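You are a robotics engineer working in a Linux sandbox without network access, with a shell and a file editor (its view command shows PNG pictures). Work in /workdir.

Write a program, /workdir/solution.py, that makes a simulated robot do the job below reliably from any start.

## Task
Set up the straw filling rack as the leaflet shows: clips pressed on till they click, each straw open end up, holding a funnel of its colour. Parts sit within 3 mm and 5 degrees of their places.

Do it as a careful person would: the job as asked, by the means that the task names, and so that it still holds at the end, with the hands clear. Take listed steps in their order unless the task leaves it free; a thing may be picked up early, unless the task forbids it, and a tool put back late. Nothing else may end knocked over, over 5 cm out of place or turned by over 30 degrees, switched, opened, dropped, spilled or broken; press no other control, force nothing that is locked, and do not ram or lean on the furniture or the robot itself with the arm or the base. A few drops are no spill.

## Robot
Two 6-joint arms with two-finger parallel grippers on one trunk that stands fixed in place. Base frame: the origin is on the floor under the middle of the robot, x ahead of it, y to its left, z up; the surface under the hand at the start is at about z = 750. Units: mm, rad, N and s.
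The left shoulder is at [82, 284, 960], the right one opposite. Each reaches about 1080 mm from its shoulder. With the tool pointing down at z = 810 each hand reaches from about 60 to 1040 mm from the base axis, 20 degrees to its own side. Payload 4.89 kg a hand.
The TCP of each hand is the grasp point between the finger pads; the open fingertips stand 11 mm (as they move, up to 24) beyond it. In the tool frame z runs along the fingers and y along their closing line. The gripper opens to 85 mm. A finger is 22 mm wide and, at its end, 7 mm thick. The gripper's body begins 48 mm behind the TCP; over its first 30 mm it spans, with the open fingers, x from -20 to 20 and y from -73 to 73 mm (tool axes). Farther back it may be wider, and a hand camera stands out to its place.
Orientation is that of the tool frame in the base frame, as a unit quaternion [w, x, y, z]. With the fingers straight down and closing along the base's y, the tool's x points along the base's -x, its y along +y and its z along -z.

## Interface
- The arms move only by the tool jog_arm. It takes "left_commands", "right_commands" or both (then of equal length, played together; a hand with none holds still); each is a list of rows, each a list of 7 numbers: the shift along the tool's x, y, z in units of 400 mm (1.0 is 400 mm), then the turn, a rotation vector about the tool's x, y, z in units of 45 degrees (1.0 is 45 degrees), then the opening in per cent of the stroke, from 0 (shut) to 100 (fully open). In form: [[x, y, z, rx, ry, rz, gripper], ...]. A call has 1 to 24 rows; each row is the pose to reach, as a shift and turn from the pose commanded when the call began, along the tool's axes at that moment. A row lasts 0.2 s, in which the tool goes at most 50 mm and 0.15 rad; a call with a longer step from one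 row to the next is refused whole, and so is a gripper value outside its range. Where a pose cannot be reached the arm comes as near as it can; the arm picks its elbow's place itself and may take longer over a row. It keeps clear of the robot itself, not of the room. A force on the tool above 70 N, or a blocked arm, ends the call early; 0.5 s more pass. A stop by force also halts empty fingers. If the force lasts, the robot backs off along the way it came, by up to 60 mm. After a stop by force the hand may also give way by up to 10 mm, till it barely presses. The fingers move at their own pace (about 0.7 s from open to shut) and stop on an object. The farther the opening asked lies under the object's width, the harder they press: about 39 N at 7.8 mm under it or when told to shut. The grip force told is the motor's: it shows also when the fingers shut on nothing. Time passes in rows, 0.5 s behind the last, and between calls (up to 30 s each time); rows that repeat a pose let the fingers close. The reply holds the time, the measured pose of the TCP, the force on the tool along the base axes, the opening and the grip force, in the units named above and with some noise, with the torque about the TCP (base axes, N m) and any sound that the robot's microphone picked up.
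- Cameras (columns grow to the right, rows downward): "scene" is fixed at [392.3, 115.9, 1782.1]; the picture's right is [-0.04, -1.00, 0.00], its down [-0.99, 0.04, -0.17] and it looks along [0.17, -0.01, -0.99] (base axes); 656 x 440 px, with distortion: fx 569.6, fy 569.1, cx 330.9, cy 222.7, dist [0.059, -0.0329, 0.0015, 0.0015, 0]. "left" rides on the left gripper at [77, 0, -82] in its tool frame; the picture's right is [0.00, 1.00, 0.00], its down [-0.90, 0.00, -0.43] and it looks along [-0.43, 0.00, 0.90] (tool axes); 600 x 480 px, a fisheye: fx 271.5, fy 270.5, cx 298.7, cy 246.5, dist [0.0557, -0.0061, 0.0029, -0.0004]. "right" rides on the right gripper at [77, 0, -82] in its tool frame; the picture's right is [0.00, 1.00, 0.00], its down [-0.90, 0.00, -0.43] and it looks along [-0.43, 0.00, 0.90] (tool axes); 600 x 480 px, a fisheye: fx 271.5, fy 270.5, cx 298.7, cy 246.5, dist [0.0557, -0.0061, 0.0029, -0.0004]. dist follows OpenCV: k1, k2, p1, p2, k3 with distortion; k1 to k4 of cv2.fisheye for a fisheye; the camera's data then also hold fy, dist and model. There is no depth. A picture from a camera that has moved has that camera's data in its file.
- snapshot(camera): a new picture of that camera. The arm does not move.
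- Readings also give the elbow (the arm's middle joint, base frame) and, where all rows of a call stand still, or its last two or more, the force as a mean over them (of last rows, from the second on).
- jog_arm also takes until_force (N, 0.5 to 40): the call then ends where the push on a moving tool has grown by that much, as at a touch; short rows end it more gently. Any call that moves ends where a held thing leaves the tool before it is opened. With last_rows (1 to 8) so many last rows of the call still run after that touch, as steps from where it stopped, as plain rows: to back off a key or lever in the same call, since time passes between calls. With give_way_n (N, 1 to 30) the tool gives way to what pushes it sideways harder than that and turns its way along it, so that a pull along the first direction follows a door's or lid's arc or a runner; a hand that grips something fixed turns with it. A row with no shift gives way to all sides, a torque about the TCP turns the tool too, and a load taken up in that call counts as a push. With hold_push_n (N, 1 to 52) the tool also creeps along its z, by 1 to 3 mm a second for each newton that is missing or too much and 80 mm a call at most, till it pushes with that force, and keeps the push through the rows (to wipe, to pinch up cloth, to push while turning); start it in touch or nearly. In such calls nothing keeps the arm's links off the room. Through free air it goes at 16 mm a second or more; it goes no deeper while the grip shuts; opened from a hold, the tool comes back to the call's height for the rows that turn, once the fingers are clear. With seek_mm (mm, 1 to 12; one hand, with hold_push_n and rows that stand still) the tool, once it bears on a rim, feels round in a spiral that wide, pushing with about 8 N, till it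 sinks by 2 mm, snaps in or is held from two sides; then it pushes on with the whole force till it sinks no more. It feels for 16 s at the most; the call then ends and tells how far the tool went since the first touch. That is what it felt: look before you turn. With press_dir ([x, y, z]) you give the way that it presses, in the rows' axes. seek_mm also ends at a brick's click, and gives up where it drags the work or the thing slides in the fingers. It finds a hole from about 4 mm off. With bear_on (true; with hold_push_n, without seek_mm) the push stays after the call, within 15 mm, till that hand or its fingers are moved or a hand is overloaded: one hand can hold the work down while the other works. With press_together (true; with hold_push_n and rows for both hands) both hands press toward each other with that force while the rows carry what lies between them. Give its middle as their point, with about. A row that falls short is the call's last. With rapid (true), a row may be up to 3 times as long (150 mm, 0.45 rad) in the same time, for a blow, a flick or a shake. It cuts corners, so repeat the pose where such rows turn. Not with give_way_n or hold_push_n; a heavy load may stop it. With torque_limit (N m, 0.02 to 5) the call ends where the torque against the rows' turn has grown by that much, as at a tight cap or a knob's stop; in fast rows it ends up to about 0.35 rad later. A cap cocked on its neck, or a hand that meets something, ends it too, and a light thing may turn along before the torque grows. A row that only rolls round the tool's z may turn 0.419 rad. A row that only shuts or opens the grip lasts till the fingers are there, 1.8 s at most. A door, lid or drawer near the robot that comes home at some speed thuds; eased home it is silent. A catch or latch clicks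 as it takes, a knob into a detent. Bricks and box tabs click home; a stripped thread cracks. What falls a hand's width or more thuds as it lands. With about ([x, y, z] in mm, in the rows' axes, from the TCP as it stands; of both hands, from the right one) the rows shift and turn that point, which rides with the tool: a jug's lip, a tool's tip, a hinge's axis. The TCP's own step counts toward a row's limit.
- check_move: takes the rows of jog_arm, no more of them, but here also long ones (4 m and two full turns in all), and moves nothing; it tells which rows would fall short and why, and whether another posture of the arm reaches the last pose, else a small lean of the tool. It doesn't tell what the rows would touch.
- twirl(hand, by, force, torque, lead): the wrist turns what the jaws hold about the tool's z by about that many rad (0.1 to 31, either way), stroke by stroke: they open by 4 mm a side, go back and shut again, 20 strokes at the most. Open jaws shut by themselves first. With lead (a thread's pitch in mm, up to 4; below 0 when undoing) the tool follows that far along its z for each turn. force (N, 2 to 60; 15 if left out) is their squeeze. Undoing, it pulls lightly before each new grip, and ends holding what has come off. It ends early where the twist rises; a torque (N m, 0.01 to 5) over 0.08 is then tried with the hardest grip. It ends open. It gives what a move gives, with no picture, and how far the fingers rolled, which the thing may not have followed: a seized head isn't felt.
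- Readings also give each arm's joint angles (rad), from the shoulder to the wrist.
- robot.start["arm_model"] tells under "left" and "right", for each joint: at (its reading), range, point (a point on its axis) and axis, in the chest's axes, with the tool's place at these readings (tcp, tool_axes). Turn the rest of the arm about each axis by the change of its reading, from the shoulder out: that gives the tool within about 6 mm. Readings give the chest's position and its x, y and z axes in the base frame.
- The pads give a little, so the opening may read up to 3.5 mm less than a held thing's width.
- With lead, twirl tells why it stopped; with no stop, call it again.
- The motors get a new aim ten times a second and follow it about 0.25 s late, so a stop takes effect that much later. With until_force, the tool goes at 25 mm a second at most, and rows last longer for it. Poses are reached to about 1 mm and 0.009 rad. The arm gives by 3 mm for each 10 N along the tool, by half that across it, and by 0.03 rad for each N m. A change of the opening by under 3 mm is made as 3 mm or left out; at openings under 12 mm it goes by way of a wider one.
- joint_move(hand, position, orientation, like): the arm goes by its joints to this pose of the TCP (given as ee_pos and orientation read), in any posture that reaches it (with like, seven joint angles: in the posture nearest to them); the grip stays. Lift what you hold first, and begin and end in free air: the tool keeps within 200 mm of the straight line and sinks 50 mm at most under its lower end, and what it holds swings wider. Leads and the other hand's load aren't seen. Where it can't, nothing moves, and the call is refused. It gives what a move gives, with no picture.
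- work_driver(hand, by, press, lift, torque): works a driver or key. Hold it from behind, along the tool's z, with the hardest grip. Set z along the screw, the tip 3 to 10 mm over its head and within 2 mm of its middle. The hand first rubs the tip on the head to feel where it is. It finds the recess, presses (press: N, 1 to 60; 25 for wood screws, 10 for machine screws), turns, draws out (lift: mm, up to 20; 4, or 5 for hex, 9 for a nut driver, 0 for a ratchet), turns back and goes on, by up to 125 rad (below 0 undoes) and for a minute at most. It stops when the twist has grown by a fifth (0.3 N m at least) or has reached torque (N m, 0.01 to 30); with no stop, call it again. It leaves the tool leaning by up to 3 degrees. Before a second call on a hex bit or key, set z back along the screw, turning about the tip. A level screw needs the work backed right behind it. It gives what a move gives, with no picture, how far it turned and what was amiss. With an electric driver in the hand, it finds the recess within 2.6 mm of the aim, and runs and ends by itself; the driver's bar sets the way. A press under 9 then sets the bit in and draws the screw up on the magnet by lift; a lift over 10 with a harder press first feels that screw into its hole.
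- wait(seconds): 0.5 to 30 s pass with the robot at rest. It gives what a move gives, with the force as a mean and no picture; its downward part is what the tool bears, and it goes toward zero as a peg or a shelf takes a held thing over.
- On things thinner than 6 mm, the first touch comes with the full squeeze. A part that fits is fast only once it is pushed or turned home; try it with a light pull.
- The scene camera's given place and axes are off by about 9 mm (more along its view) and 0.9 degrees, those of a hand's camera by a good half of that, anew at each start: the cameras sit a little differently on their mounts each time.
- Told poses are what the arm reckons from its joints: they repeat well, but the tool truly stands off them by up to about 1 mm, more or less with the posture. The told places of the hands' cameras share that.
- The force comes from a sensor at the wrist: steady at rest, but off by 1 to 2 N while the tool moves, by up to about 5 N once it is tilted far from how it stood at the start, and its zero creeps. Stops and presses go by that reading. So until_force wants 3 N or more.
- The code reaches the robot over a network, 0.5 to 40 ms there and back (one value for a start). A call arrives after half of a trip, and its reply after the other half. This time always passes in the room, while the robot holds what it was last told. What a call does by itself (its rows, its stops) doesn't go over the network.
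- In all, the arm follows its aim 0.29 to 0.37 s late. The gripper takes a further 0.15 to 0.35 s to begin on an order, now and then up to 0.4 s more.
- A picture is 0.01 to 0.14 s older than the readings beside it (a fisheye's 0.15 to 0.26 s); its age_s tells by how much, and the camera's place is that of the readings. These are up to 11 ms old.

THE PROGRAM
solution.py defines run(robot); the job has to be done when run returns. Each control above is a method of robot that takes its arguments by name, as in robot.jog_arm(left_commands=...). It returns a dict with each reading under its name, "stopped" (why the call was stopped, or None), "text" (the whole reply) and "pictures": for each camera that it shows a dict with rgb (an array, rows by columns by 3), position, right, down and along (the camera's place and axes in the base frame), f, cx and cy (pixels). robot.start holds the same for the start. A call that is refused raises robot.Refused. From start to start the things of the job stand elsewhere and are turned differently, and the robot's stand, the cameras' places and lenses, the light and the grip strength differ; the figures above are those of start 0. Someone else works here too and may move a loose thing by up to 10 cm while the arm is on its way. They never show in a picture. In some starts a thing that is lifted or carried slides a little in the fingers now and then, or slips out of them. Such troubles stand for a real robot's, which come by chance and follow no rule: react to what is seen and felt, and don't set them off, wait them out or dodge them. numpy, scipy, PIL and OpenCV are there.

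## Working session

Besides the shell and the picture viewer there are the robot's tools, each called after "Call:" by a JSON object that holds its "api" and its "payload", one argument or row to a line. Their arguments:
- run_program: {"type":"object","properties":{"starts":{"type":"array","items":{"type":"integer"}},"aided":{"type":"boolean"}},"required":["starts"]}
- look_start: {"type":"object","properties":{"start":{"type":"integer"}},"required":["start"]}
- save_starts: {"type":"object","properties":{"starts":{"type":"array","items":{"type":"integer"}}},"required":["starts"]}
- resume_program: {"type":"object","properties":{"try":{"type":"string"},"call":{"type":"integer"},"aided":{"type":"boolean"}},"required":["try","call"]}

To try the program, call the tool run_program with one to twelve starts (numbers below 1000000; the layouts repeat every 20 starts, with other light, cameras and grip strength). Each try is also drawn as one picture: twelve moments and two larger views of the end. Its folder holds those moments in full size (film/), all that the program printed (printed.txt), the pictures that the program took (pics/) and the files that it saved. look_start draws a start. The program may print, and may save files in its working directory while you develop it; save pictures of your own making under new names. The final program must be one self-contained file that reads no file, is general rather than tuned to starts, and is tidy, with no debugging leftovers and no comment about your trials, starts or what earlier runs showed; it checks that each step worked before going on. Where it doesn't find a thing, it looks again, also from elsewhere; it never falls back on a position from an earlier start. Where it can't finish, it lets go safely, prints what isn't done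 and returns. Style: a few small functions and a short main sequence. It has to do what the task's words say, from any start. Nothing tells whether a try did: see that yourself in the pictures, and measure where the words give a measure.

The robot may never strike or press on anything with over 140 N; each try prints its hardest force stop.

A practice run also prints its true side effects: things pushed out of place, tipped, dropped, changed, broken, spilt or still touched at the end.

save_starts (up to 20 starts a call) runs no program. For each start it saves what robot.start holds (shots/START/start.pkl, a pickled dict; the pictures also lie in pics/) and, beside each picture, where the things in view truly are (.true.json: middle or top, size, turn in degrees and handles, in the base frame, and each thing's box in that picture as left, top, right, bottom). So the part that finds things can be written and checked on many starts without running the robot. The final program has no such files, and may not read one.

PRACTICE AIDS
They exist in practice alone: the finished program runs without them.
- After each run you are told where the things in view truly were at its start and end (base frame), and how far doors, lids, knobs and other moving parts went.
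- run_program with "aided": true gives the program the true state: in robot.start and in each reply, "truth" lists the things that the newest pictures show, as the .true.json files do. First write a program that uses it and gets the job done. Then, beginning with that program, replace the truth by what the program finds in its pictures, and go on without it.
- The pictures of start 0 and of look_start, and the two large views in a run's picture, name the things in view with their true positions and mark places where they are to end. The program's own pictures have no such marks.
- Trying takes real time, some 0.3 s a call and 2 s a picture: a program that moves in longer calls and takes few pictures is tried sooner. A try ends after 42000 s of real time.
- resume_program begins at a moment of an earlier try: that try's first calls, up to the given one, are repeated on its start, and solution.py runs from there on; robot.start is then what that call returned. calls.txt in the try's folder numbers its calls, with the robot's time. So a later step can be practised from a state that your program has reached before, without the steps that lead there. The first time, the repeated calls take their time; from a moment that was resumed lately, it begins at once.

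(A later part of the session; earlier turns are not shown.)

View /workdir/v/a.png

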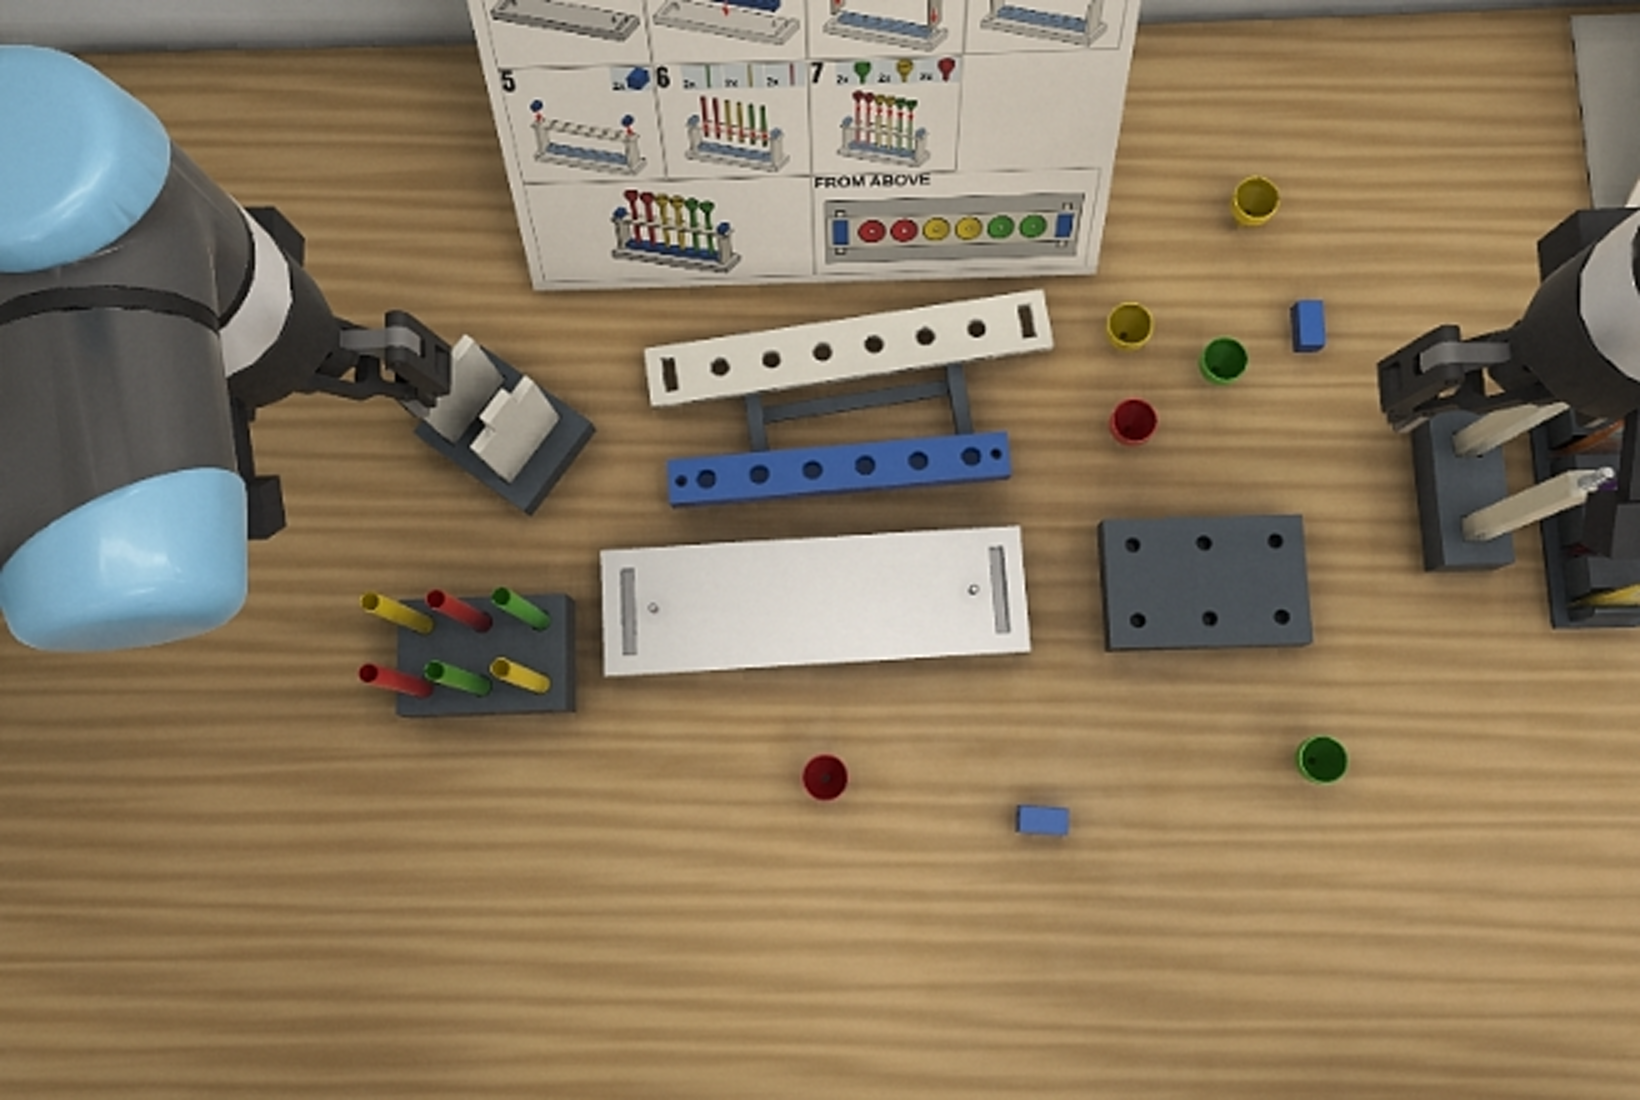

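View /workdir/v/m0.png

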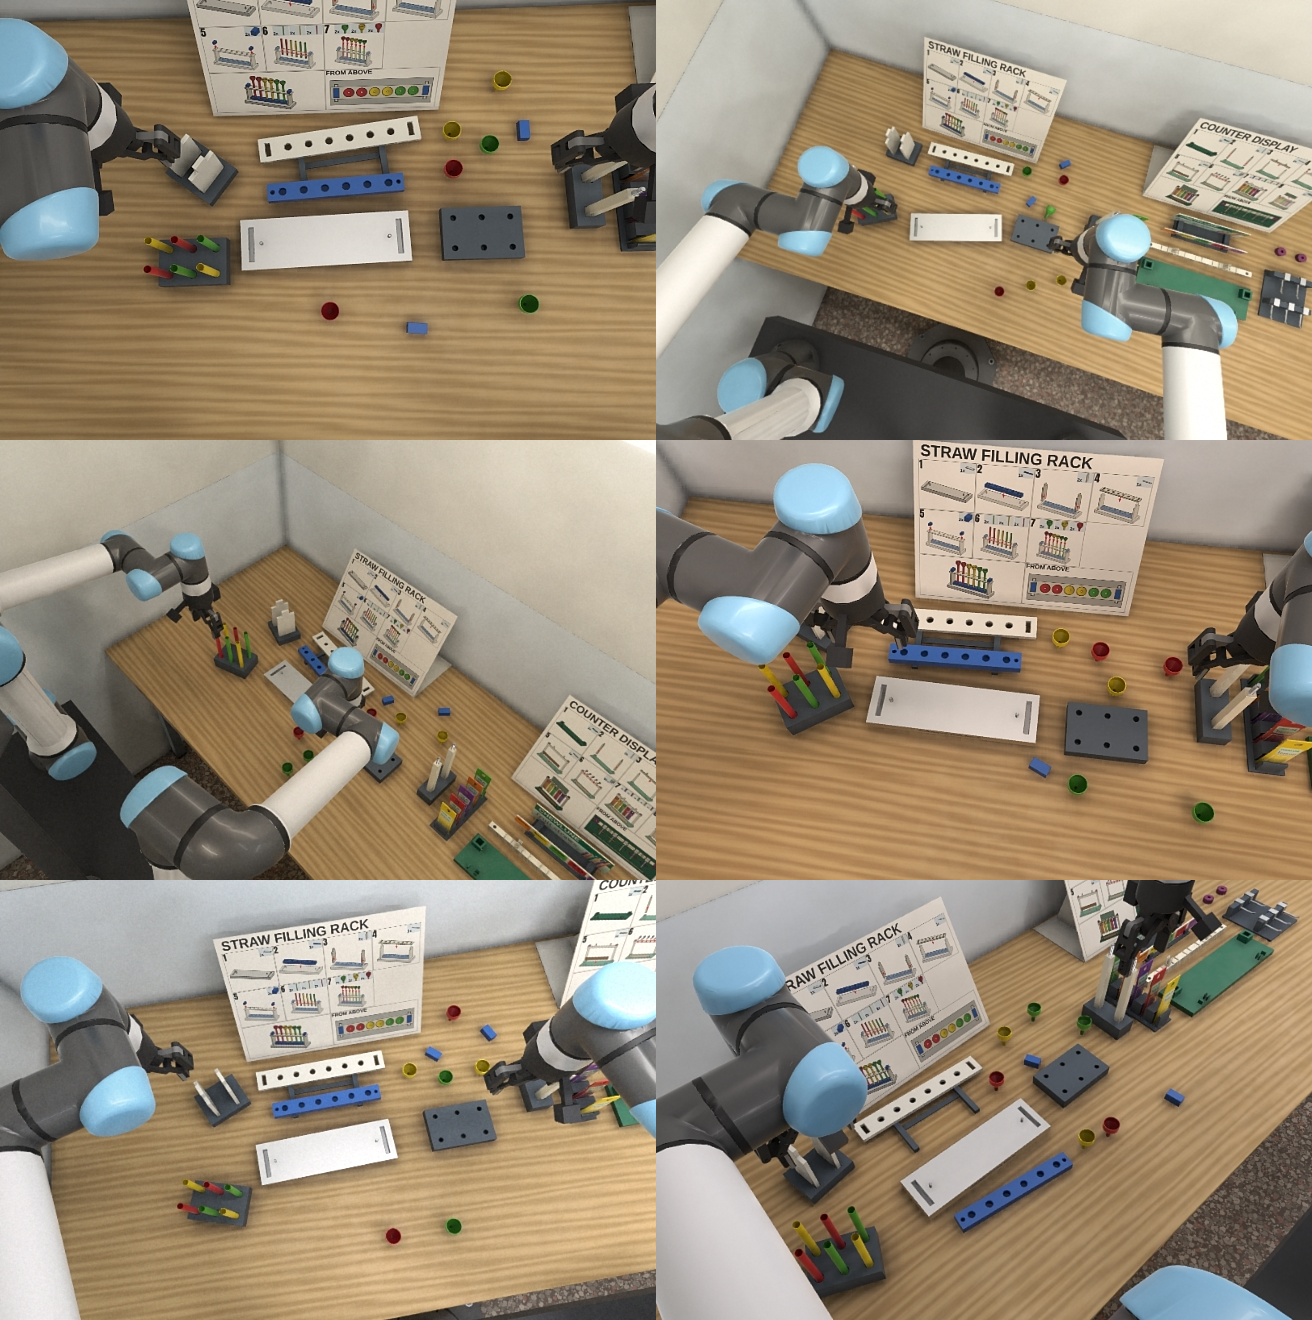

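View /workdir/v/m6.png

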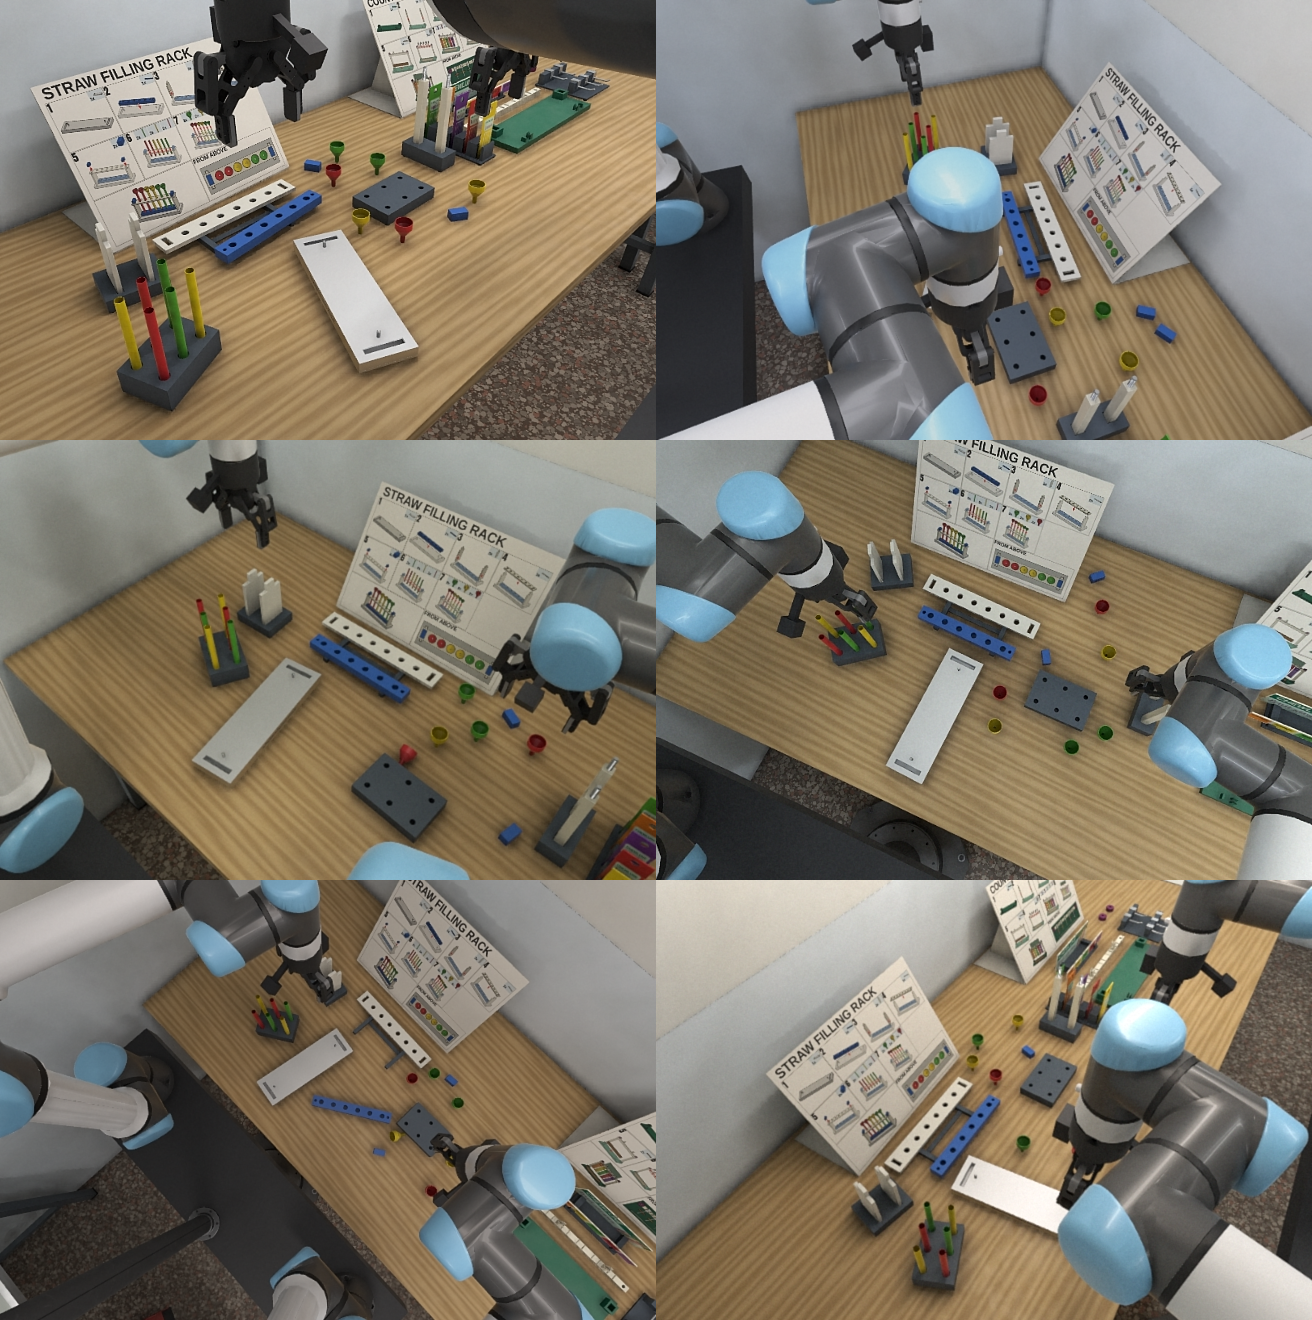

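View /workdir/v/m12.png

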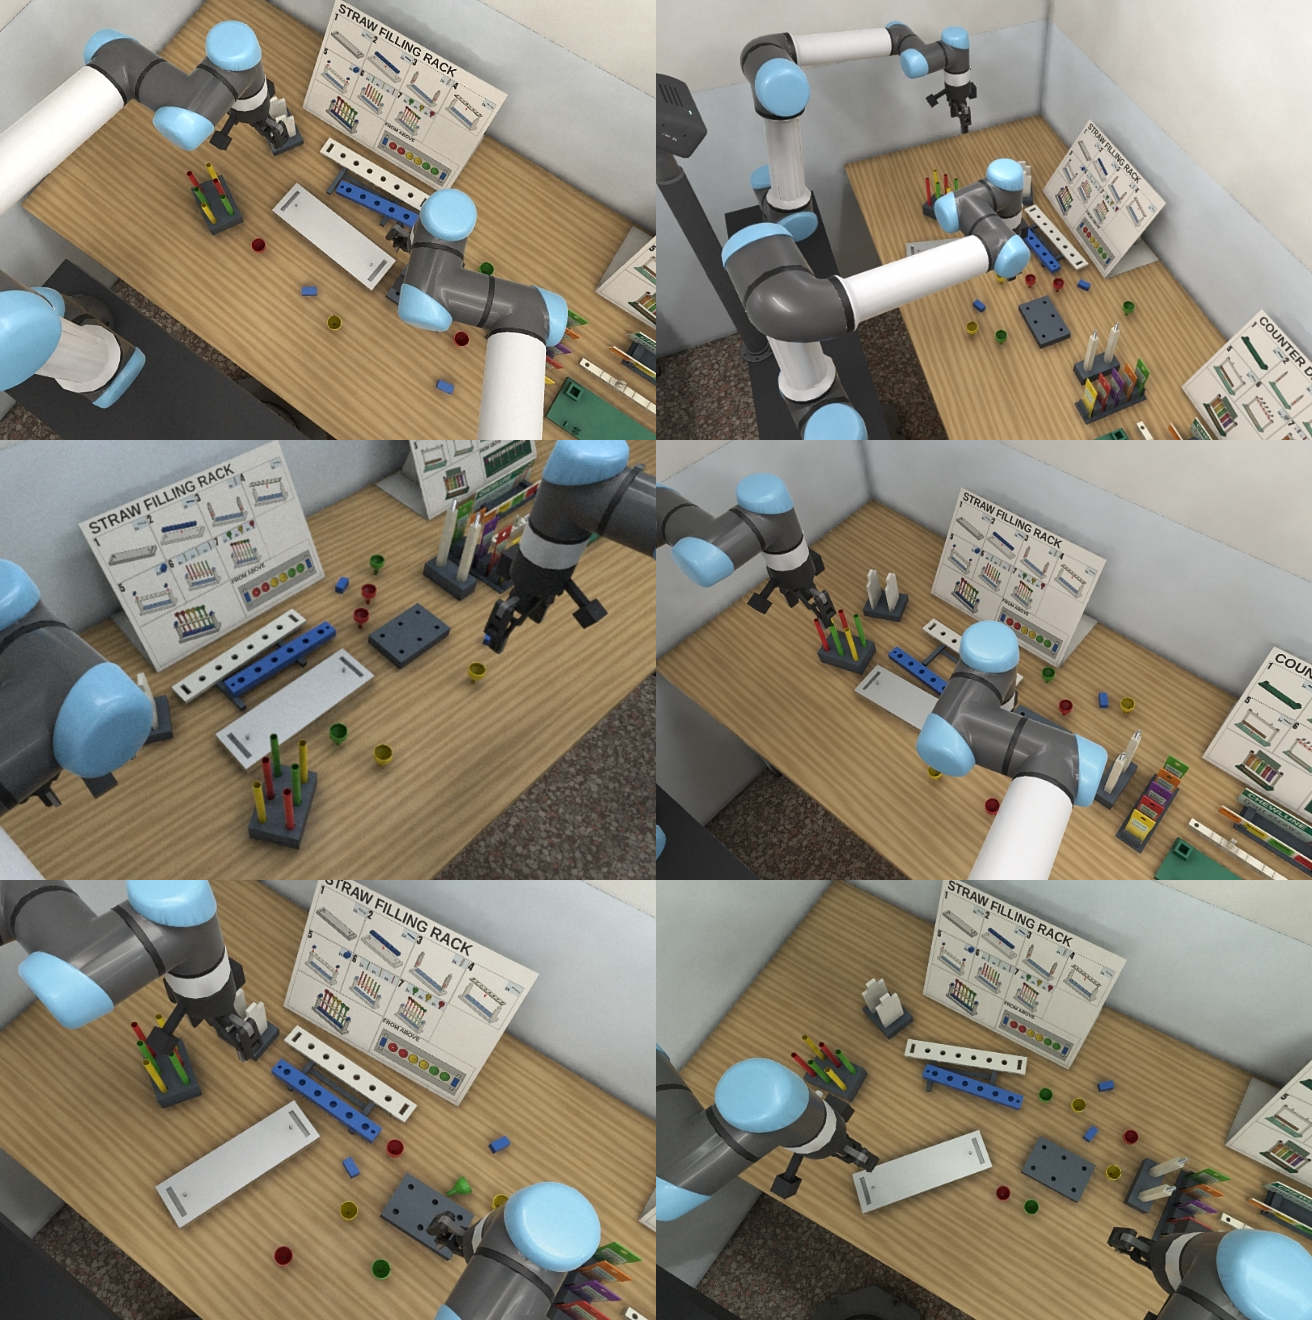

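```bash
cd /workdir; cat > lst.py <<'E'
import json,pickle,sys
for i in range(20):
    T={}
    for c in ('scene','left','right'):
        d=json.load(open(f'shots/{i}/pics/000_{c}.true.json'))
        for t in d['things']:
            T[(t['name'],tuple(t.get('centre',t.get('top'))))]=t
    s=pickle.load(open(f'shots/{i}/start.pkl','rb'))
    print('==',i,s['left_ee_pos'],s['right_ee_pos'],s['chest position'], s['pictures']['left']['f'],s['pictures']['left']['model'])
    out=[]
    for k in sorted(T):
        t=T[k]
        extra={a:b for a,b in t.items() if a not in('name','centre','size','yaw','tilt','foot_top_z','box')}
        n=t['name']
        if 'straw' in n and not t['tilt'] and n!='red straw': continue
        out.append(f"{n.replace('filling rack ','').replace('white ','')} {[int(x) for x in t['centre']]} y{int(t['yaw'])}"+(f" TILT{t['tilt']}" if t['tilt'] else '')+(str(extra) if extra else ''))
    print('; '.join(out))
E
python3 lst.py
```

```text
== 0 [627.4, 375.9, 1046.4] [597.8, -224.8, 1068.7] [0.1, -0.1, 959.9] 271.5 fisheye
base [550, 127, 767] y-88; green funnel [711, -170, 772] y50; guide plate [735, 97, 768] y-83; red funnel [425, 122, 772] y-91; red funnel [668, -103, 772] y-171; red straw [494, 397, 832] y-90; red straw [539, 357, 832] y-90; well bar [644, 106, 773] y-87; upright [667, 328, 820] y-127; upright [697, 368, 820] y-127; yellow funnel [739, -105, 772] y-55; yellow funnel [831, -201, 772] y-17
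== 1 [553.9, 298.1, 1001.8] [578.6, -228.5, 1055.2] [-0.1, 0.0, 960.1] 271.5 fisheye
base [596, 103, 767] y107; green funnel [846, -65, 772] y-22; guide plate [837, 130, 768] y-88; red funnel [441, -92, 772] y141; red funnel [853, -190, 772] y170; red straw [534, 396, 832] y-61; red straw [592, 382, 832] y-61; well bar [760, 128, 773] y-88; upright [798, 335, 820] y-94; upright [801, 385, 820] y-94; yellow funnel [489, -180, 772] y89; yellow funnel [533, -267, 772] y-51
== 2 [525.6, 291.9, 1066.6] [585.2, -192.6, 1011.9] [0.0, -0.1, 960.1] 271.5 fisheye
base [701, 96, 767] y-91; green funnel [490, -69, 772] y36; guide plate [878, 110, 768] y-99; red funnel [591, -2, 772] y32; red funnel [794, -103, 772] y84; red straw [597, 383, 832] y-72; red straw [651, 359, 832] y-72; well bar [801, 122, 773] y-99; upright [828, 329, 820] y-108; upright [843, 376, 820] y-108; yellow funnel [848, -174, 772] y47; yellow funnel [889, -300, 772] y143
== 3 [611.8, 80.4, 1027.8] [609.5, -419.9, 1034.9] [-0.1, -0.0, 960.0] 271.5 fisheye
base [616, -29, 767] y-91; green funnel [500, -251, 772] y138; guide plate [793, -15, 768] y-88; red funnel [737, -413, 772] y-134; red funnel [753, -282, 772] y37; red straw [566, 244, 832] y-56; red straw [624, 236, 832] y-56; well bar [715, -17, 773] y-88; upright [751, 230, 820] y-115; upright [772, 275, 820] y-115; yellow funnel [686, -312, 772] y-157; yellow funnel [773, -209, 772] y73
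== 4 [662.9, 462.7, 1065.1] [545.2, -128.3, 1061.6] [-0.1, -0.0, 959.9] 271.5 fisheye
base [549, 202, 767] y-89; green funnel [346, -26, 772] y43; guide plate [739, 181, 768] y-90; red funnel [349, 99, 772] y-35; red funnel [818, -151, 772] y90; red straw [471, 487, 832] y-107; red straw [501, 435, 832] y-107; well bar [661, 181, 773] y-90; upright [700, 436, 820] y-66; upright [720, 390, 820] y-66; yellow funnel [673, -179, 772] y-144; yellow funnel [695, -17, 772] y19
== 5 [682.8, 276.9, 1032.0] [599.3, -301.8, 1082.4] [0.0, -0.1, 959.8] 271.5 fisheye
base [638, 30, 767] y-92; green funnel [835, -314, 772] y-105; guide plate [822, 30, 768] y-93; red funnel [505, -199, 772] y120; red funnel [740, -110, 772] y-51; red straw [625, 381, 832] y-115; red straw [648, 326, 832] y-115; well bar [537, 28, 759] y-99; upright [809, 301, 820] y-81; upright [816, 252, 820] y-81; yellow funnel [518, -142, 772] y92; yellow funnel [824, -210, 772] y31
== 6 [581.9, 203.1, 1100.5] [520.3, -209.2, 1022.8] [-0.1, -0.0, 960.0] 271.5 fisheye
base [573, 62, 767] y-24; green funnel [901, -238, 772] y23; guide plate [881, 70, 768] y-90; red funnel [609, -114, 772] y-2; red funnel [834, -160, 772] y-40; red straw [605, 371, 832] y-69; red straw [660, 349, 832] y-69; well bar [792, 39, 773] y-84; upright [830, 271, 820] y-102; upright [840, 320, 820] y-102; yellow funnel [593, -315, 772] y-46; yellow funnel [681, -79, 772] y-29
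== 7 [585.8, 386.1, 1041.3] [525.1, -197.0, 1052.5] [-0.0, 0.1, 960.0] 271.5 fisheye
base [595, 146, 767] y-116; green funnel [831, -103, 772] y32; guide plate [827, 139, 768] y-96; red funnel [642, -215, 772] y27; red funnel [742, -13, 772] y-15; red straw [603, 476, 832] y-122; red straw [619, 419, 832] y-122; well bar [750, 148, 773] y-96; upright [790, 376, 820] y-99; upright [798, 426, 820] y-99; yellow funnel [740, -86, 772] y-30; yellow funnel [826, -211, 772] y79
== 8 [624.8, 401.3, 1069.9] [640.7, -166.2, 1032.6] [-0.0, 0.0, 960.1] 271.5 fisheye
base [496, 267, 767] y-171; green funnel [799, -12, 772] y-19; guide plate [795, 200, 768] y-89; red funnel [605, -1, 761] y53 TILT70; red funnel [778, -173, 772] y-38; red straw [551, 481, 832] y-119; red straw [570, 425, 832] y-119; well bar [717, 199, 773] y-89; upright [703, 492, 820] y-87; upright [706, 442, 820] y-87; yellow funnel [397, -161, 772] y5; yellow funnel [675, -28, 772] y-121
== 9 [533.9, 171.6, 1072.4] [621.9, -392.4, 999.7] [-0.2, -0.1, 959.9] 271.5 fisheye
base [462, -4, 767] y-2; green funnel [513, -308, 772] y-76; guide plate [741, 10, 768] y-92; red funnel [560, -119, 772] y72; red funnel [848, -256, 772] y-44; red straw [496, 255, 832] y-52; red straw [555, 250, 832] y-52; well bar [663, 12, 773] y-92; upright [723, 272, 820] y-59; upright [749, 229, 820] y-59; yellow funnel [487, -138, 772] y-177; yellow funnel [747, -309, 772] y-136
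== 10 [526.3, 192.7, 1098.9] [476.0, -296.4, 1092.5] [0.0, -0.0, 960.1] 271.5 fisheye
base [431, 139, 767] y171; green funnel [693, -151, 772] y-99; guide plate [712, 34, 768] y-93; red funnel [438, -383, 772] y132; red funnel [635, -116, 772] y-148; red straw [420, 316, 832] y-57; red straw [479, 306, 832] y-57; well bar [442, -55, 759] y123; upright [660, 255, 820] y-100; upright [669, 305, 820] y-100; yellow funnel [489, -210, 761] y64 TILT70; yellow funnel [540, -366, 772] y33
== 11 [539.1, 150.4, 1099.7] [569.4, -240.9, 1088.1] [0.0, -0.1, 960.3] 271.5 fisheye
base [649, 75, 767] y-172; green funnel [974, -254, 772] y-144; guide plate [931, 20, 768] y-90; red funnel [598, -86, 772] y82; red funnel [869, -173, 772] y167; red straw [695, 295, 832] y-66; red straw [751, 277, 832] y-66; well bar [838, 7, 773] y-91; upright [888, 221, 820] y-103; upright [899, 270, 820] y-103; yellow funnel [920, -377, 772] y35; yellow funnel [944, -181, 772] y-112
== 12 [572.7, 291.8, 1065.2] [551.3, -100.6, 1022.4] [0.1, -0.1, 960.1] 271.5 fisheye
base [557, 99, 767] y-95; green funnel [685, -232, 772] y-163; guide plate [740, 100, 768] y-88; red funnel [435, 221, 772] y-4; red funnel [520, -266, 772] y142; red straw [460, 410, 832] y-119; red straw [479, 354, 832] y-119; well bar [681, 38, 772] y-83 TILT6; upright [690, 338, 820] y-120; upright [715, 381, 820] y-120; yellow funnel [390, -21, 772] y-68; yellow funnel [763, -140, 772] y-51
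== 13 [632.6, 378.8, 1065.5] [524.8, -196.2, 1076.0] [0.1, -0.1, 960.1] 271.5 fisheye
base [518, 144, 767] y-15; green funnel [887, -263, 772] y73; guide plate [832, 75, 768] y-83; red funnel [676, -68, 772] y-102; red funnel [744, -113, 772] y-98; red straw [504, 342, 832] y-54; red straw [564, 336, 832] y-54; well bar [755, 66, 773] y-83; upright [809, 279, 820] y-113; upright [828, 325, 820] y-113; yellow funnel [455, -156, 772] y118; yellow funnel [602, -22, 772] y-100
== 14 [693.8, 381.2, 1040.2] [524.7, -195.9, 1017.5] [0.0, 0.1, 960.0] 271.5 fisheye
base [763, 30, 767] y-89; green funnel [939, -333, 772] y-46; guide plate [929, 37, 768] y-87; red funnel [842, -196, 772] y146; red funnel [883, -256, 772] y158; red straw [583, 189, 832] y-54; red straw [642, 182, 832] y-54; well bar [866, -14, 773] y89; upright [905, 242, 820] y-115; upright [926, 288, 820] y-115; yellow funnel [583, -9, 772] y121; yellow funnel [599, -267, 772] y-127
== 15 [553.3, 287.1, 1096.9] [536.5, -161.6, 1088.7] [0.2, -0.1, 959.9] 271.5 fisheye
base [645, 138, 767] y-86; green funnel [693, -142, 761] y147 TILT70; guide plate [850, 129, 768] y-92; red funnel [552, -161, 772] y-178; red funnel [850, -152, 772] y33; red straw [628, 410, 832] y-73; red straw [682, 385, 832] y-73; well bar [729, 172, 759] y-93; upright [828, 435, 820] y-66; upright [849, 389, 820] y-66; yellow funnel [540, -14, 772] y-149; yellow funnel [942, -264, 772] y-45
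== 16 [570.0, 181.2, 1069.4] [537.0, -278.6, 995.3] [-0.0, 0.0, 960.0] 271.5 fisheye
base [490, 129, 767] y-18; green funnel [487, -189, 772] y120; guide plate [761, 76, 768] y-90; red funnel [404, -45, 772] y-62; red funnel [678, -88, 772] y42; red straw [549, 398, 832] y-121; red straw [566, 341, 832] y-121; well bar [683, 76, 773] y-90; upright [710, 321, 820] y-89; upright [711, 271, 820] y-89; yellow funnel [533, -88, 772] y42; yellow funnel [707, -296, 772] y69
== 17 [553.0, 91.8, 1064.4] [627.6, -400.2, 1100.3] [-0.1, 0.1, 959.8] 271.5 fisheye
base [604, 15, 767] y-41; green funnel [891, -148, 772] y91; guide plate [892, 67, 768] y-71; red funnel [645, -167, 772] y17; red funnel [894, -360, 772] y-140; red straw [673, 350, 832] y-86; red straw [720, 314, 832] y-86; well bar [830, 13, 773] y-81; upright [890, 272, 820] y-109; upright [907, 319, 820] y-109; yellow funnel [802, -358, 772] y-146; yellow funnel [905, -225, 772] y103
== 18 [554.1, 84.0, 1003.1] [697.4, -364.6, 1012.9] [-0.1, 0.0, 959.8] 271.5 fisheye
base [625, -3, 767] y-91; green funnel [741, -190, 772] y104; guide plate [834, 48, 768] y-89; red funnel [517, -134, 772] y108; red funnel [564, -264, 772] y-169; red straw [518, 355, 832] y-118; red straw [538, 299, 832] y-118; well bar [778, -32, 773] y-91; upright [780, 295, 820] y-75; upright [792, 247, 820] y-75; yellow funnel [624, -414, 772] y-92; yellow funnel [802, -234, 772] y-2
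== 19 [518.9, 211.6, 1089.4] [602.4, -339.1, 1068.8] [0.1, 0.0, 959.9] 271.5 fisheye
base [586, 70, 767] y78; green funnel [885, -273, 772] y-92; guide plate [896, 75, 768] y-89; red funnel [777, -303, 772] y-16; red funnel [944, -162, 772] y-157; red straw [621, 388, 832] y-57; red straw [680, 378, 832] y-57; well bar [818, 73, 773] y-89; upright [825, 347, 820] y-87; upright [827, 298, 820] y-87; yellow funnel [800, -206, 772] y1; yellow funnel [801, -83, 772] y4
```

Call:
{"api": "look_start", "payload": {
  "start": 6
}}

```text
time: 0.0
left_ee_pos: [581.9, 203.1, 1100.5]
left_orientation: [0.0, 0.0, 1.0, 0.0]
left_ft_force: [0.0, 0.0, 0.0]
left_torque: [0.0, 0.0, 0.0]
left_grip_width: 85.1
left_gripper_force: 0.0
left_joint angles: [0.155, 0.14, 0.0, 1.531, 1.669, 1.571, 0.154]
left_elbow: [117.1, 403.9, 1381.0]
right_ee_pos: [520.3, -209.2, 1022.8]
right_orientation: [0.0, 0.0, 1.0, 0.0]
right_ft_force: [0.0, 0.0, 0.0]
right_torque: [0.0, 0.0, 0.0]
right_grip_width: 85.1
right_gripper_force: 0.0
right_joint angles: [0.162, 0.035, 0.0, 1.847, 1.883, 1.571, 0.162]
right_elbow: [73.0, -411.0, 1384.8]
chest position: [-0.1, -0.0, 960.0]
chest axes: [[1.0, -0.0002, 0.0], [0.0002, 1.0, 0.0], [0.0, 0.0, 1.0]]
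pictures: runs/002_start6/pics/000_scene.png, runs/002_start6/pics/000_right.png, runs/002_start6/pics/000_left.png
```

View /workdir/runs/002_start6/pics/000_scene.png

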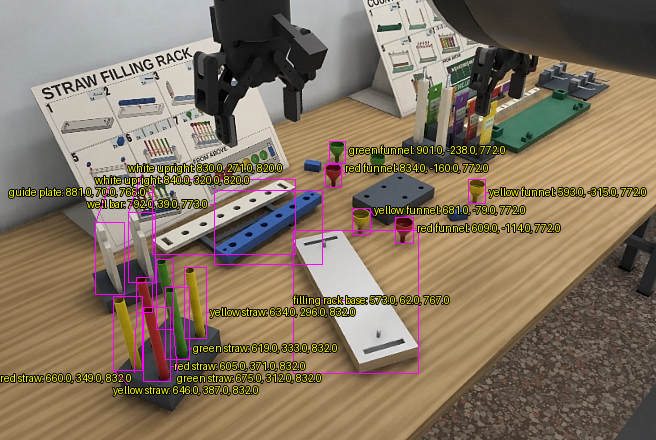

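```bash
cd /workdir; cat > lib0.py <<'E'
import numpy as np, cv2, pickle
from scipy.spatial.transform import Rotation as Rot
DOWN=np.diag([-1.,1,-1])
def rz(a): return Rot.from_euler('z',a,degrees=True).as_matrix()
def ry(a): return Rot.from_euler('y',a,degrees=True).as_matrix()
def rx(a): return Rot.from_euler('x',a,degrees=True).as_matrix()
class Arm:
    def __init__(s,robot,side):
        s.robot,s.side=robot,side; s.grip=robot.start[side+'_grip_width']/.85 if robot.start[side+'_gripper_force']<5 else 0; s.grip=min(100,s.grip); s.read(robot.start)
    def read(s,r):
        s.r=r; q=r[s.side+'_orientation']
        s.p=np.array(r[s.side+'_ee_pos'],float); s.R=Rot.from_quat([*q[1:],q[0]]).as_matrix()
        s.F=np.array(r[s.side+'_ft_force']); s.w=r[s.side+'_grip_width']
        return r
    def rows(s,p,R,step=45,turn=.14,hold=0):
        d=s.R.T@(np.array(p)-s.p); rv=Rot.from_matrix(s.R.T@R).as_rotvec()
        n=max(1,int(np.ceil(max(np.linalg.norm(d)/step,np.linalg.norm(rv)/turn))))
        return [[*(d*k/n/400),*(rv*k/n/(np.pi/4)),s.grip] for k in list(range(1,n+1))+[n]*hold]
    def go(s,p=None,R=None,grip=None,step=45,turn=.14,hold=0,**kw):
        p=s.p.copy() if p is None else np.array(p,float); R=s.R.copy() if R is None else R
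        if grip is not None: s.grip=min(100,grip/.85)
        while True:
            rows=s.rows(p,R,step,turn,hold)
            r=s.read(s.robot.jog_arm(**{s.side+'_commands':[[float(x) for x in r] for r in rows[:24]]},**kw))
            if len(rows)<=24 or r['stopped']: return r
    def snap(s):
        r=s.robot.snapshot(camera=s.side); return r['pictures'][s.side]
    def look(s,target,dist,R):
        cam=np.array([77,0,-82.]); al=np.array([-.43,0,.903])
        return s.go(np.array(target)-R@(cam+al*dist),R)
E
cat lib0.py > solution.py; cat >> solution.py <<'E'
def run(robot):
    L,Rr=Arm(robot,'left'),Arm(robot,'right')
    print(robot.start.keys()); print([a for a in dir(robot) if not a.startswith('_')])
    r=L.go([600,300,1050]); print(r['text'],r.keys(), r['pictures'].keys())
    R=ry(-35)@DOWN
    for y in (120,):
        r=L.look([900,y,900],260,R); print(L.p); L.snap()
    for z,x in ((960,935),(880,890)):
      for y in (220,120,20):
        r=L.look([x,y,z],170,R); print(L.p,r['stopped']); L.snap()
    r=robot.snapshot(camera='scene'); print(r['text'],r.keys())
    L.go([600,300,1050],DOWN)
E
```

```text
(no output)
```

Call:
{"api": "run_program", "payload": {
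  "starts": [0],
  "aided": true
}}

```text
start 0: the program ran to its end; ended at 14 s after 17 calls; force stops 0; side effects: none; picture: runs/003_start0/film.png
truly, at the start (base frame, mm): filling rack base middle [550.0, 127.0, 767.0], turned -88.0 degrees; well bar middle [644.0, 106.0, 773.0], turned -87.0 degrees; guide plate middle [735.0, 97.0, 768.0], turned -83.0 degrees; white upright middle [697.0, 368.0, 820.0], turned -127.0 degrees; white upright middle [667.0, 328.0, 820.0], turned -127.0 degrees; red straw middle [539.0, 357.0, 832.0], turned -90.0 degrees; red funnel middle [425.0, 122.0, 772.0], turned -91.0 degrees; red straw middle [494.0, 397.0, 832.0], turned -90.0 degrees; red funnel middle [668.0, -103.0, 772.0], turned -171.0 degrees; yellow straw middle [495.0, 317.0, 832.0], turned -90.0 degrees; yellow funnel middle [831.0, -201.0, 772.0], turned -17.0 degrees; yellow straw middle [538.0, 397.0, 832.0], turned -90.0 degrees; yellow funnel middle [739.0, -105.0, 772.0], turned -55.0 degrees; green straw middle [495.0, 357.0, 832.0], turned -90.0 degrees; green funnel middle [711.0, -170.0, 772.0], turned 50.0 degrees; green straw middle [539.0, 317.0, 832.0], turned -90.0 degrees
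truly, at the end (base frame, mm): filling rack base middle [550.0, 127.0, 767.0], turned -88.0 degrees; well bar middle [644.0, 106.0, 773.0], turned -87.0 degrees; guide plate middle [735.0, 97.0, 768.0], turned -83.0 degrees; white upright middle [697.0, 368.0, 820.0], turned -127.0 degrees; white upright middle [667.0, 328.0, 820.0], turned -127.0 degrees; red straw middle [539.0, 357.0, 832.0], turned -90.0 degrees; red funnel middle [425.0, 122.0, 772.0], turned -91.0 degrees; red straw middle [494.0, 397.0, 832.0], turned -90.0 degrees; red funnel middle [668.0, -103.0, 772.0], turned -171.0 degrees; yellow straw middle [495.0, 317.0, 832.0], turned -90.0 degrees; yellow funnel middle [831.0, -201.0, 772.0], turned -17.0 degrees; yellow straw middle [538.0, 397.0, 832.0], turned -90.0 degrees; yellow funnel middle [739.0, -105.0, 772.0], turned -55.0 degrees; green straw middle [495.0, 357.0, 832.0], turned -90.0 degrees; green funnel middle [711.0, -170.0, 772.0], turned 50.0 degrees; green straw middle [539.0, 317.0, 832.0], turned -90.0 degrees
dict_keys(['stopped', 'text', 'time', 'left_ee_pos', 'left_orientation', 'left_ft_force', 'left_torque', 'left_grip_width', 'left_gripper_force', 'left_joint angles', 'left_elbow', 'right_ee_pos', 'right_orientation', 'right_ft_force', 'right_torque', 'right_grip_width', 'right_gripper_force', 'right_joint angles', 'right_elbow', 'chest position', 'chest axes', 'truth', 'pictures', 'arm_model'])
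['Refused', 'start']
time: 1.1
left_ee_pos: [599.5, 299.9, 1050.3]
left_orientation: [0.001, 0.0, 1.0, 0.002]
left_ft_force: [-0.3, -0.1, 0.0]
left_torque: [0.02, -0.02, 0.0]
left_grip_width: 85.2
left_gripper_force: 0.1
left_joint angles: [-0.024, 0.129, 0.0, 1.672, 1.801, 1.574, -0.024]
left_elbow: [115.1, 413.9, 1380.9]
right_ee_pos: [597.8, -224.7, 1068.7]
right_orientation: [0.0, 0.001, 1.0, 0.0]
right_ft_force: [0.3, 0.1, -0.1]
right_torque: [-0.01, 0.04, -0.01]
right_grip_width: 85.2
right_gripper_force: 0.0
right_joint angles: [0.112, 0.166, 0.0, 1.581, 1.747, 1.571, 0.113]
right_elbow: [128.9, -405.1, 1378.9]
left joints allow a turn about the tool's z of: [2.967, -2.967]
chest position: [0.1, 0.0, 959.9]
chest axes: [[1.0, 0.0, 0.0], [0.0, 1.0, -0.0001], [0.0, 0.0001, 1.0]] dict_keys(['stopped', 'text', 'time', 'left_ee_pos', 'left_orientation', 'left_ft_force', 'left_torque', 'left_grip_width', 'left_gripper_force', 'left_joint angles', 'left_elbow', 'right_ee_pos', 'right_orientation', 'right_ft_force', 'right_torque', 'right_grip_width', 'right_gripper_force', 'right_joint angles', 'right_elbow', "left joints allow a turn about the tool's z of", 'chest position', 'chest axes', 'truth', 'pictures']) dict_keys([])
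[ 784.5  120.  1005.6]
[ 897.7  219.5 1020.4] None
[ 896.7  119.7 1020.7] None
[ 897.9   19.7 1020. ] None
[852.2 220.3 939.9] None
[852.3 120.  940.8] None
[851.9  19.8 941.5] None
taken dict_keys(['stopped', 'text', 'taken', 'truth', 'pictures'])
```

```bash
cd /workdir; ls runs/003_start0 runs/003_start0/pics runs/003_start0/film; cat runs/003_start0/calls.txt | cut -c1-200; cat > mont.py <<'E'
import cv2,sys,numpy as np
# mont.py out cols scale rot files...
out,cols,sc,rot=sys.argv[1],int(sys.argv[2]),float(sys.argv[3]),int(sys.argv[4])
ims=[]
for f in sys.argv[5:]:
    im=cv2.imread(f)
    if rot: im=np.ascontiguousarray(im[::-1,::-1])
    im=cv2.resize(im,None,fx=sc,fy=sc,interpolation=cv2.INTER_CUBIC if sc>1 else cv2.INTER_AREA)
    cv2.putText(im,f.split('/')[-1][:-4],(3,14),0,.5,(0,255,255),1)
    ims.append(im)
h=max(i.shape[0] for i in ims);w=max(i.shape[1] for i in ims)
ims=[np.pad(i,((0,h-i.shape[0]),(0,w-i.shape[1]),(0,0))) for i in ims]
while len(ims)%cols: ims.append(ims[0]*0)
cv2.imwrite(out,np.vstack([np.hstack(ims[j:j+cols]) for j in range(0,len(ims),cols)]))
E
python3 mont.py v/a.png 3 1 1 $(ls runs/003_start0/pics/*left.png | tail -6)
```

```text
runs/003_start0:
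calls.txt
film
film.png
pics
printed.txt
solution.py

runs/003_start0/film:
00_0s.png
01_0s.png
02_6s.png
03_6s.png
04_6s.png
05_11s.png
06_11s.png
07_11s.png
08_11s.png
09_11s.png
10_14s.png
11_14s.png

runs/003_start0/pics:
000_left.json
000_left.png
000_right.json
000_right.png
000_scene.json
000_scene.png
003_left.json
003_left.png
005_left.json
005_left.png
008_left.json
008_left.png
010_left.json
010_left.png
012_left.json
012_left.png
014_left.json
014_left.png
017_left.json
017_left.png
018_scene.json
018_scene.png
1 1.1 s jog_arm
2 2.9 s jog_arm
3 2.9 s snapshot
4 4.3 s jog_arm
5 4.3 s snapshot
6 5.7 s jog_arm
7 5.7 s snapshot
8 7.0 s jog_arm
9 7.0 s snapshot
10 8.6 s jog_arm
11 8.7 s snapshot
12 9.9 s jog_arm
13 9.9 s snapshot
14 11.2 s jog_arm
15 11.2 s snapshot
16 11.2 s snapshot
17 13.7 s jog_arm
```

View /workdir/v/a.png

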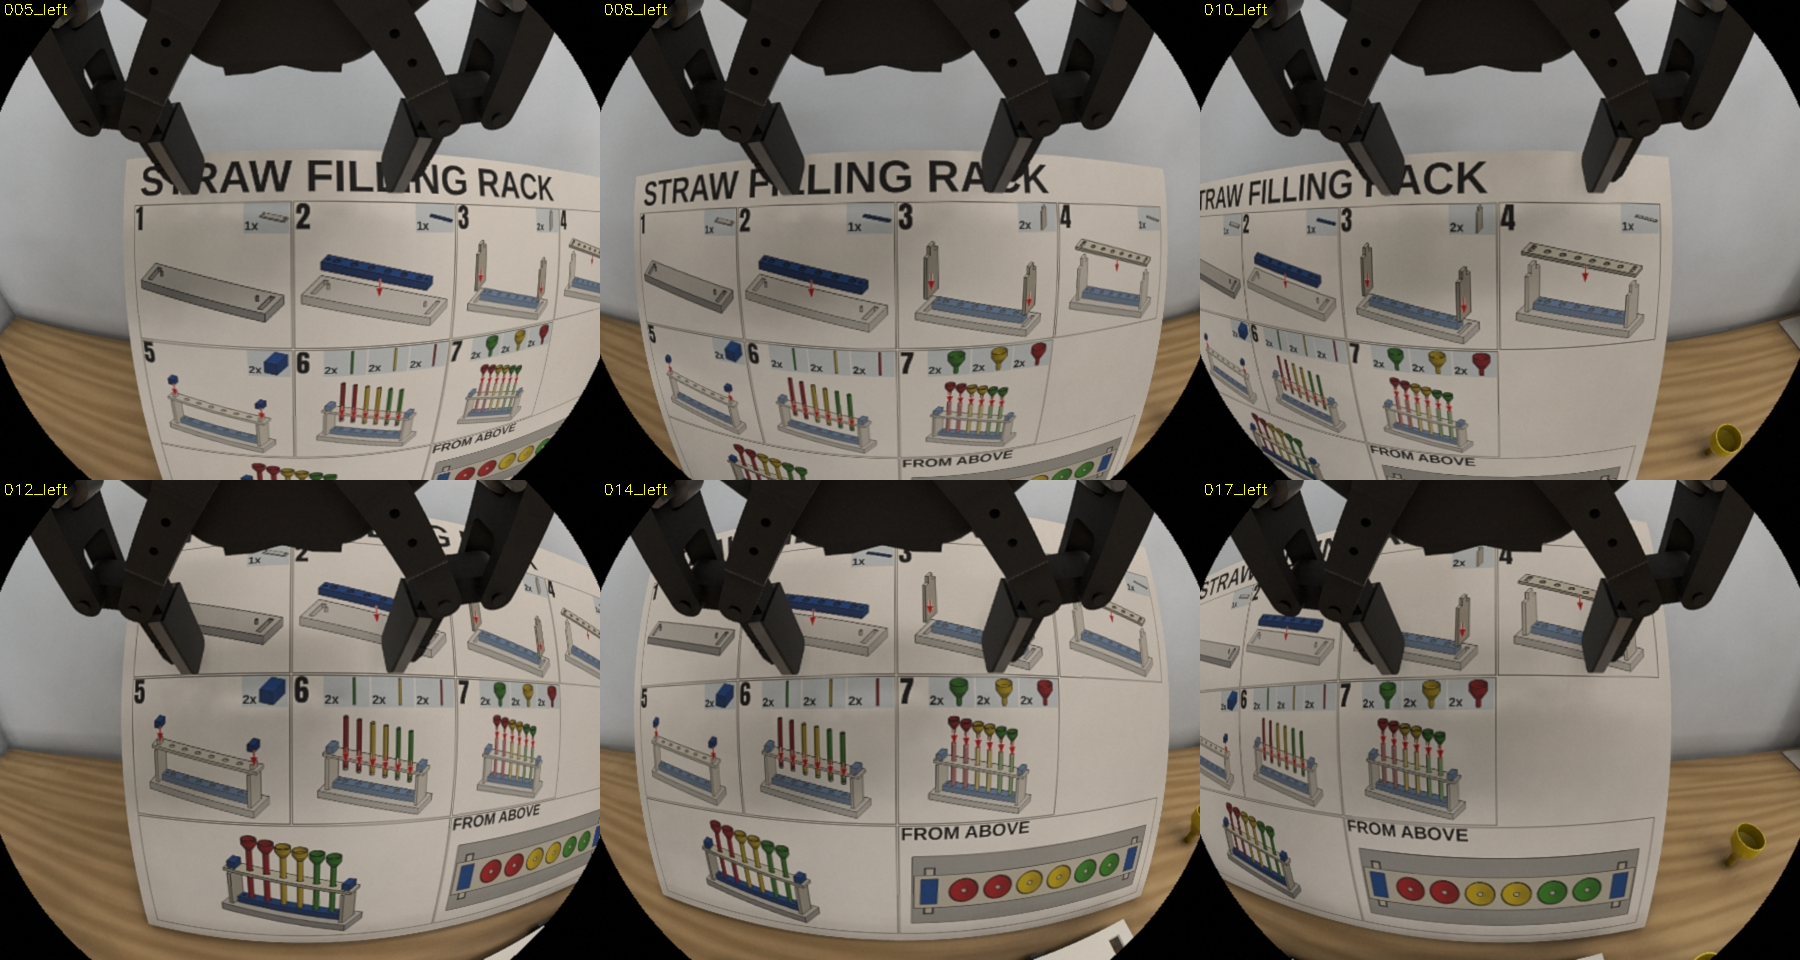

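```bash
cd /workdir; cat lib0.py > solution.py; cat >> solution.py <<'E'
def run(robot):
    L,Rr=Arm(robot,'left'),Arm(robot,'right')
    print([t['name'] for t in robot.start['truth']])
    V=ry(25.5)@DOWN
    def shot(a,t,d,R,name):
        a.look(t,d,R); r=robot.snapshot(camera=a.side); print(name,a.p,[t['name'] for t in r['truth']])
        for t in r['truth']:
            if 'clip' in t['name']: print(t)
    L.go([600,250,1050])
    shot(L,[545,240,766],200,V,'base end')
    shot(L,[550,127,766],200,V,'base')
    shot(L,[555,10,766],160,V,'base end')
    shot(L,[650,20,782],160,V,'bar end')
    shot(L,[750,-20,772],160,V,'plate end')
    L.go([650,100,1000])
    shot(L,[667,328,880],160,V,'upright')
    shot(L,[667,328,850],170,rz(53)@ry(-35)@DOWN,'upright')
    L.go([600,250,1050])
    shot(L,[515,357,907],160,V,'straws')
    L.go([500,400,1050],DOWN)
    Rr.go([450,-100,1000])
    shot(Rr,[390,-25,760],160,V,'clip')
    shot(Rr,[390,-25,760],140,ry(-15)@DOWN,'clip')
    shot(Rr,[390,-25,760],140,rz(90)@ry(-15)@DOWN,'clip')
    Rr.go([390,0,900])
    shot(Rr,[425,122,775],160,rz(90)@ry(-40)@DOWN,'funnel')
    Rr.go([425,100,900])
    shot(Rr,[425,122,794],150,V,'funnel')
    Rr.go([425,0,900])
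    shot(Rr,[555,10,775],160,ry(-35)@DOWN,'pin')
    Rr.go([425,-200,1000],DOWN)
E
```

```text
(no output)
```

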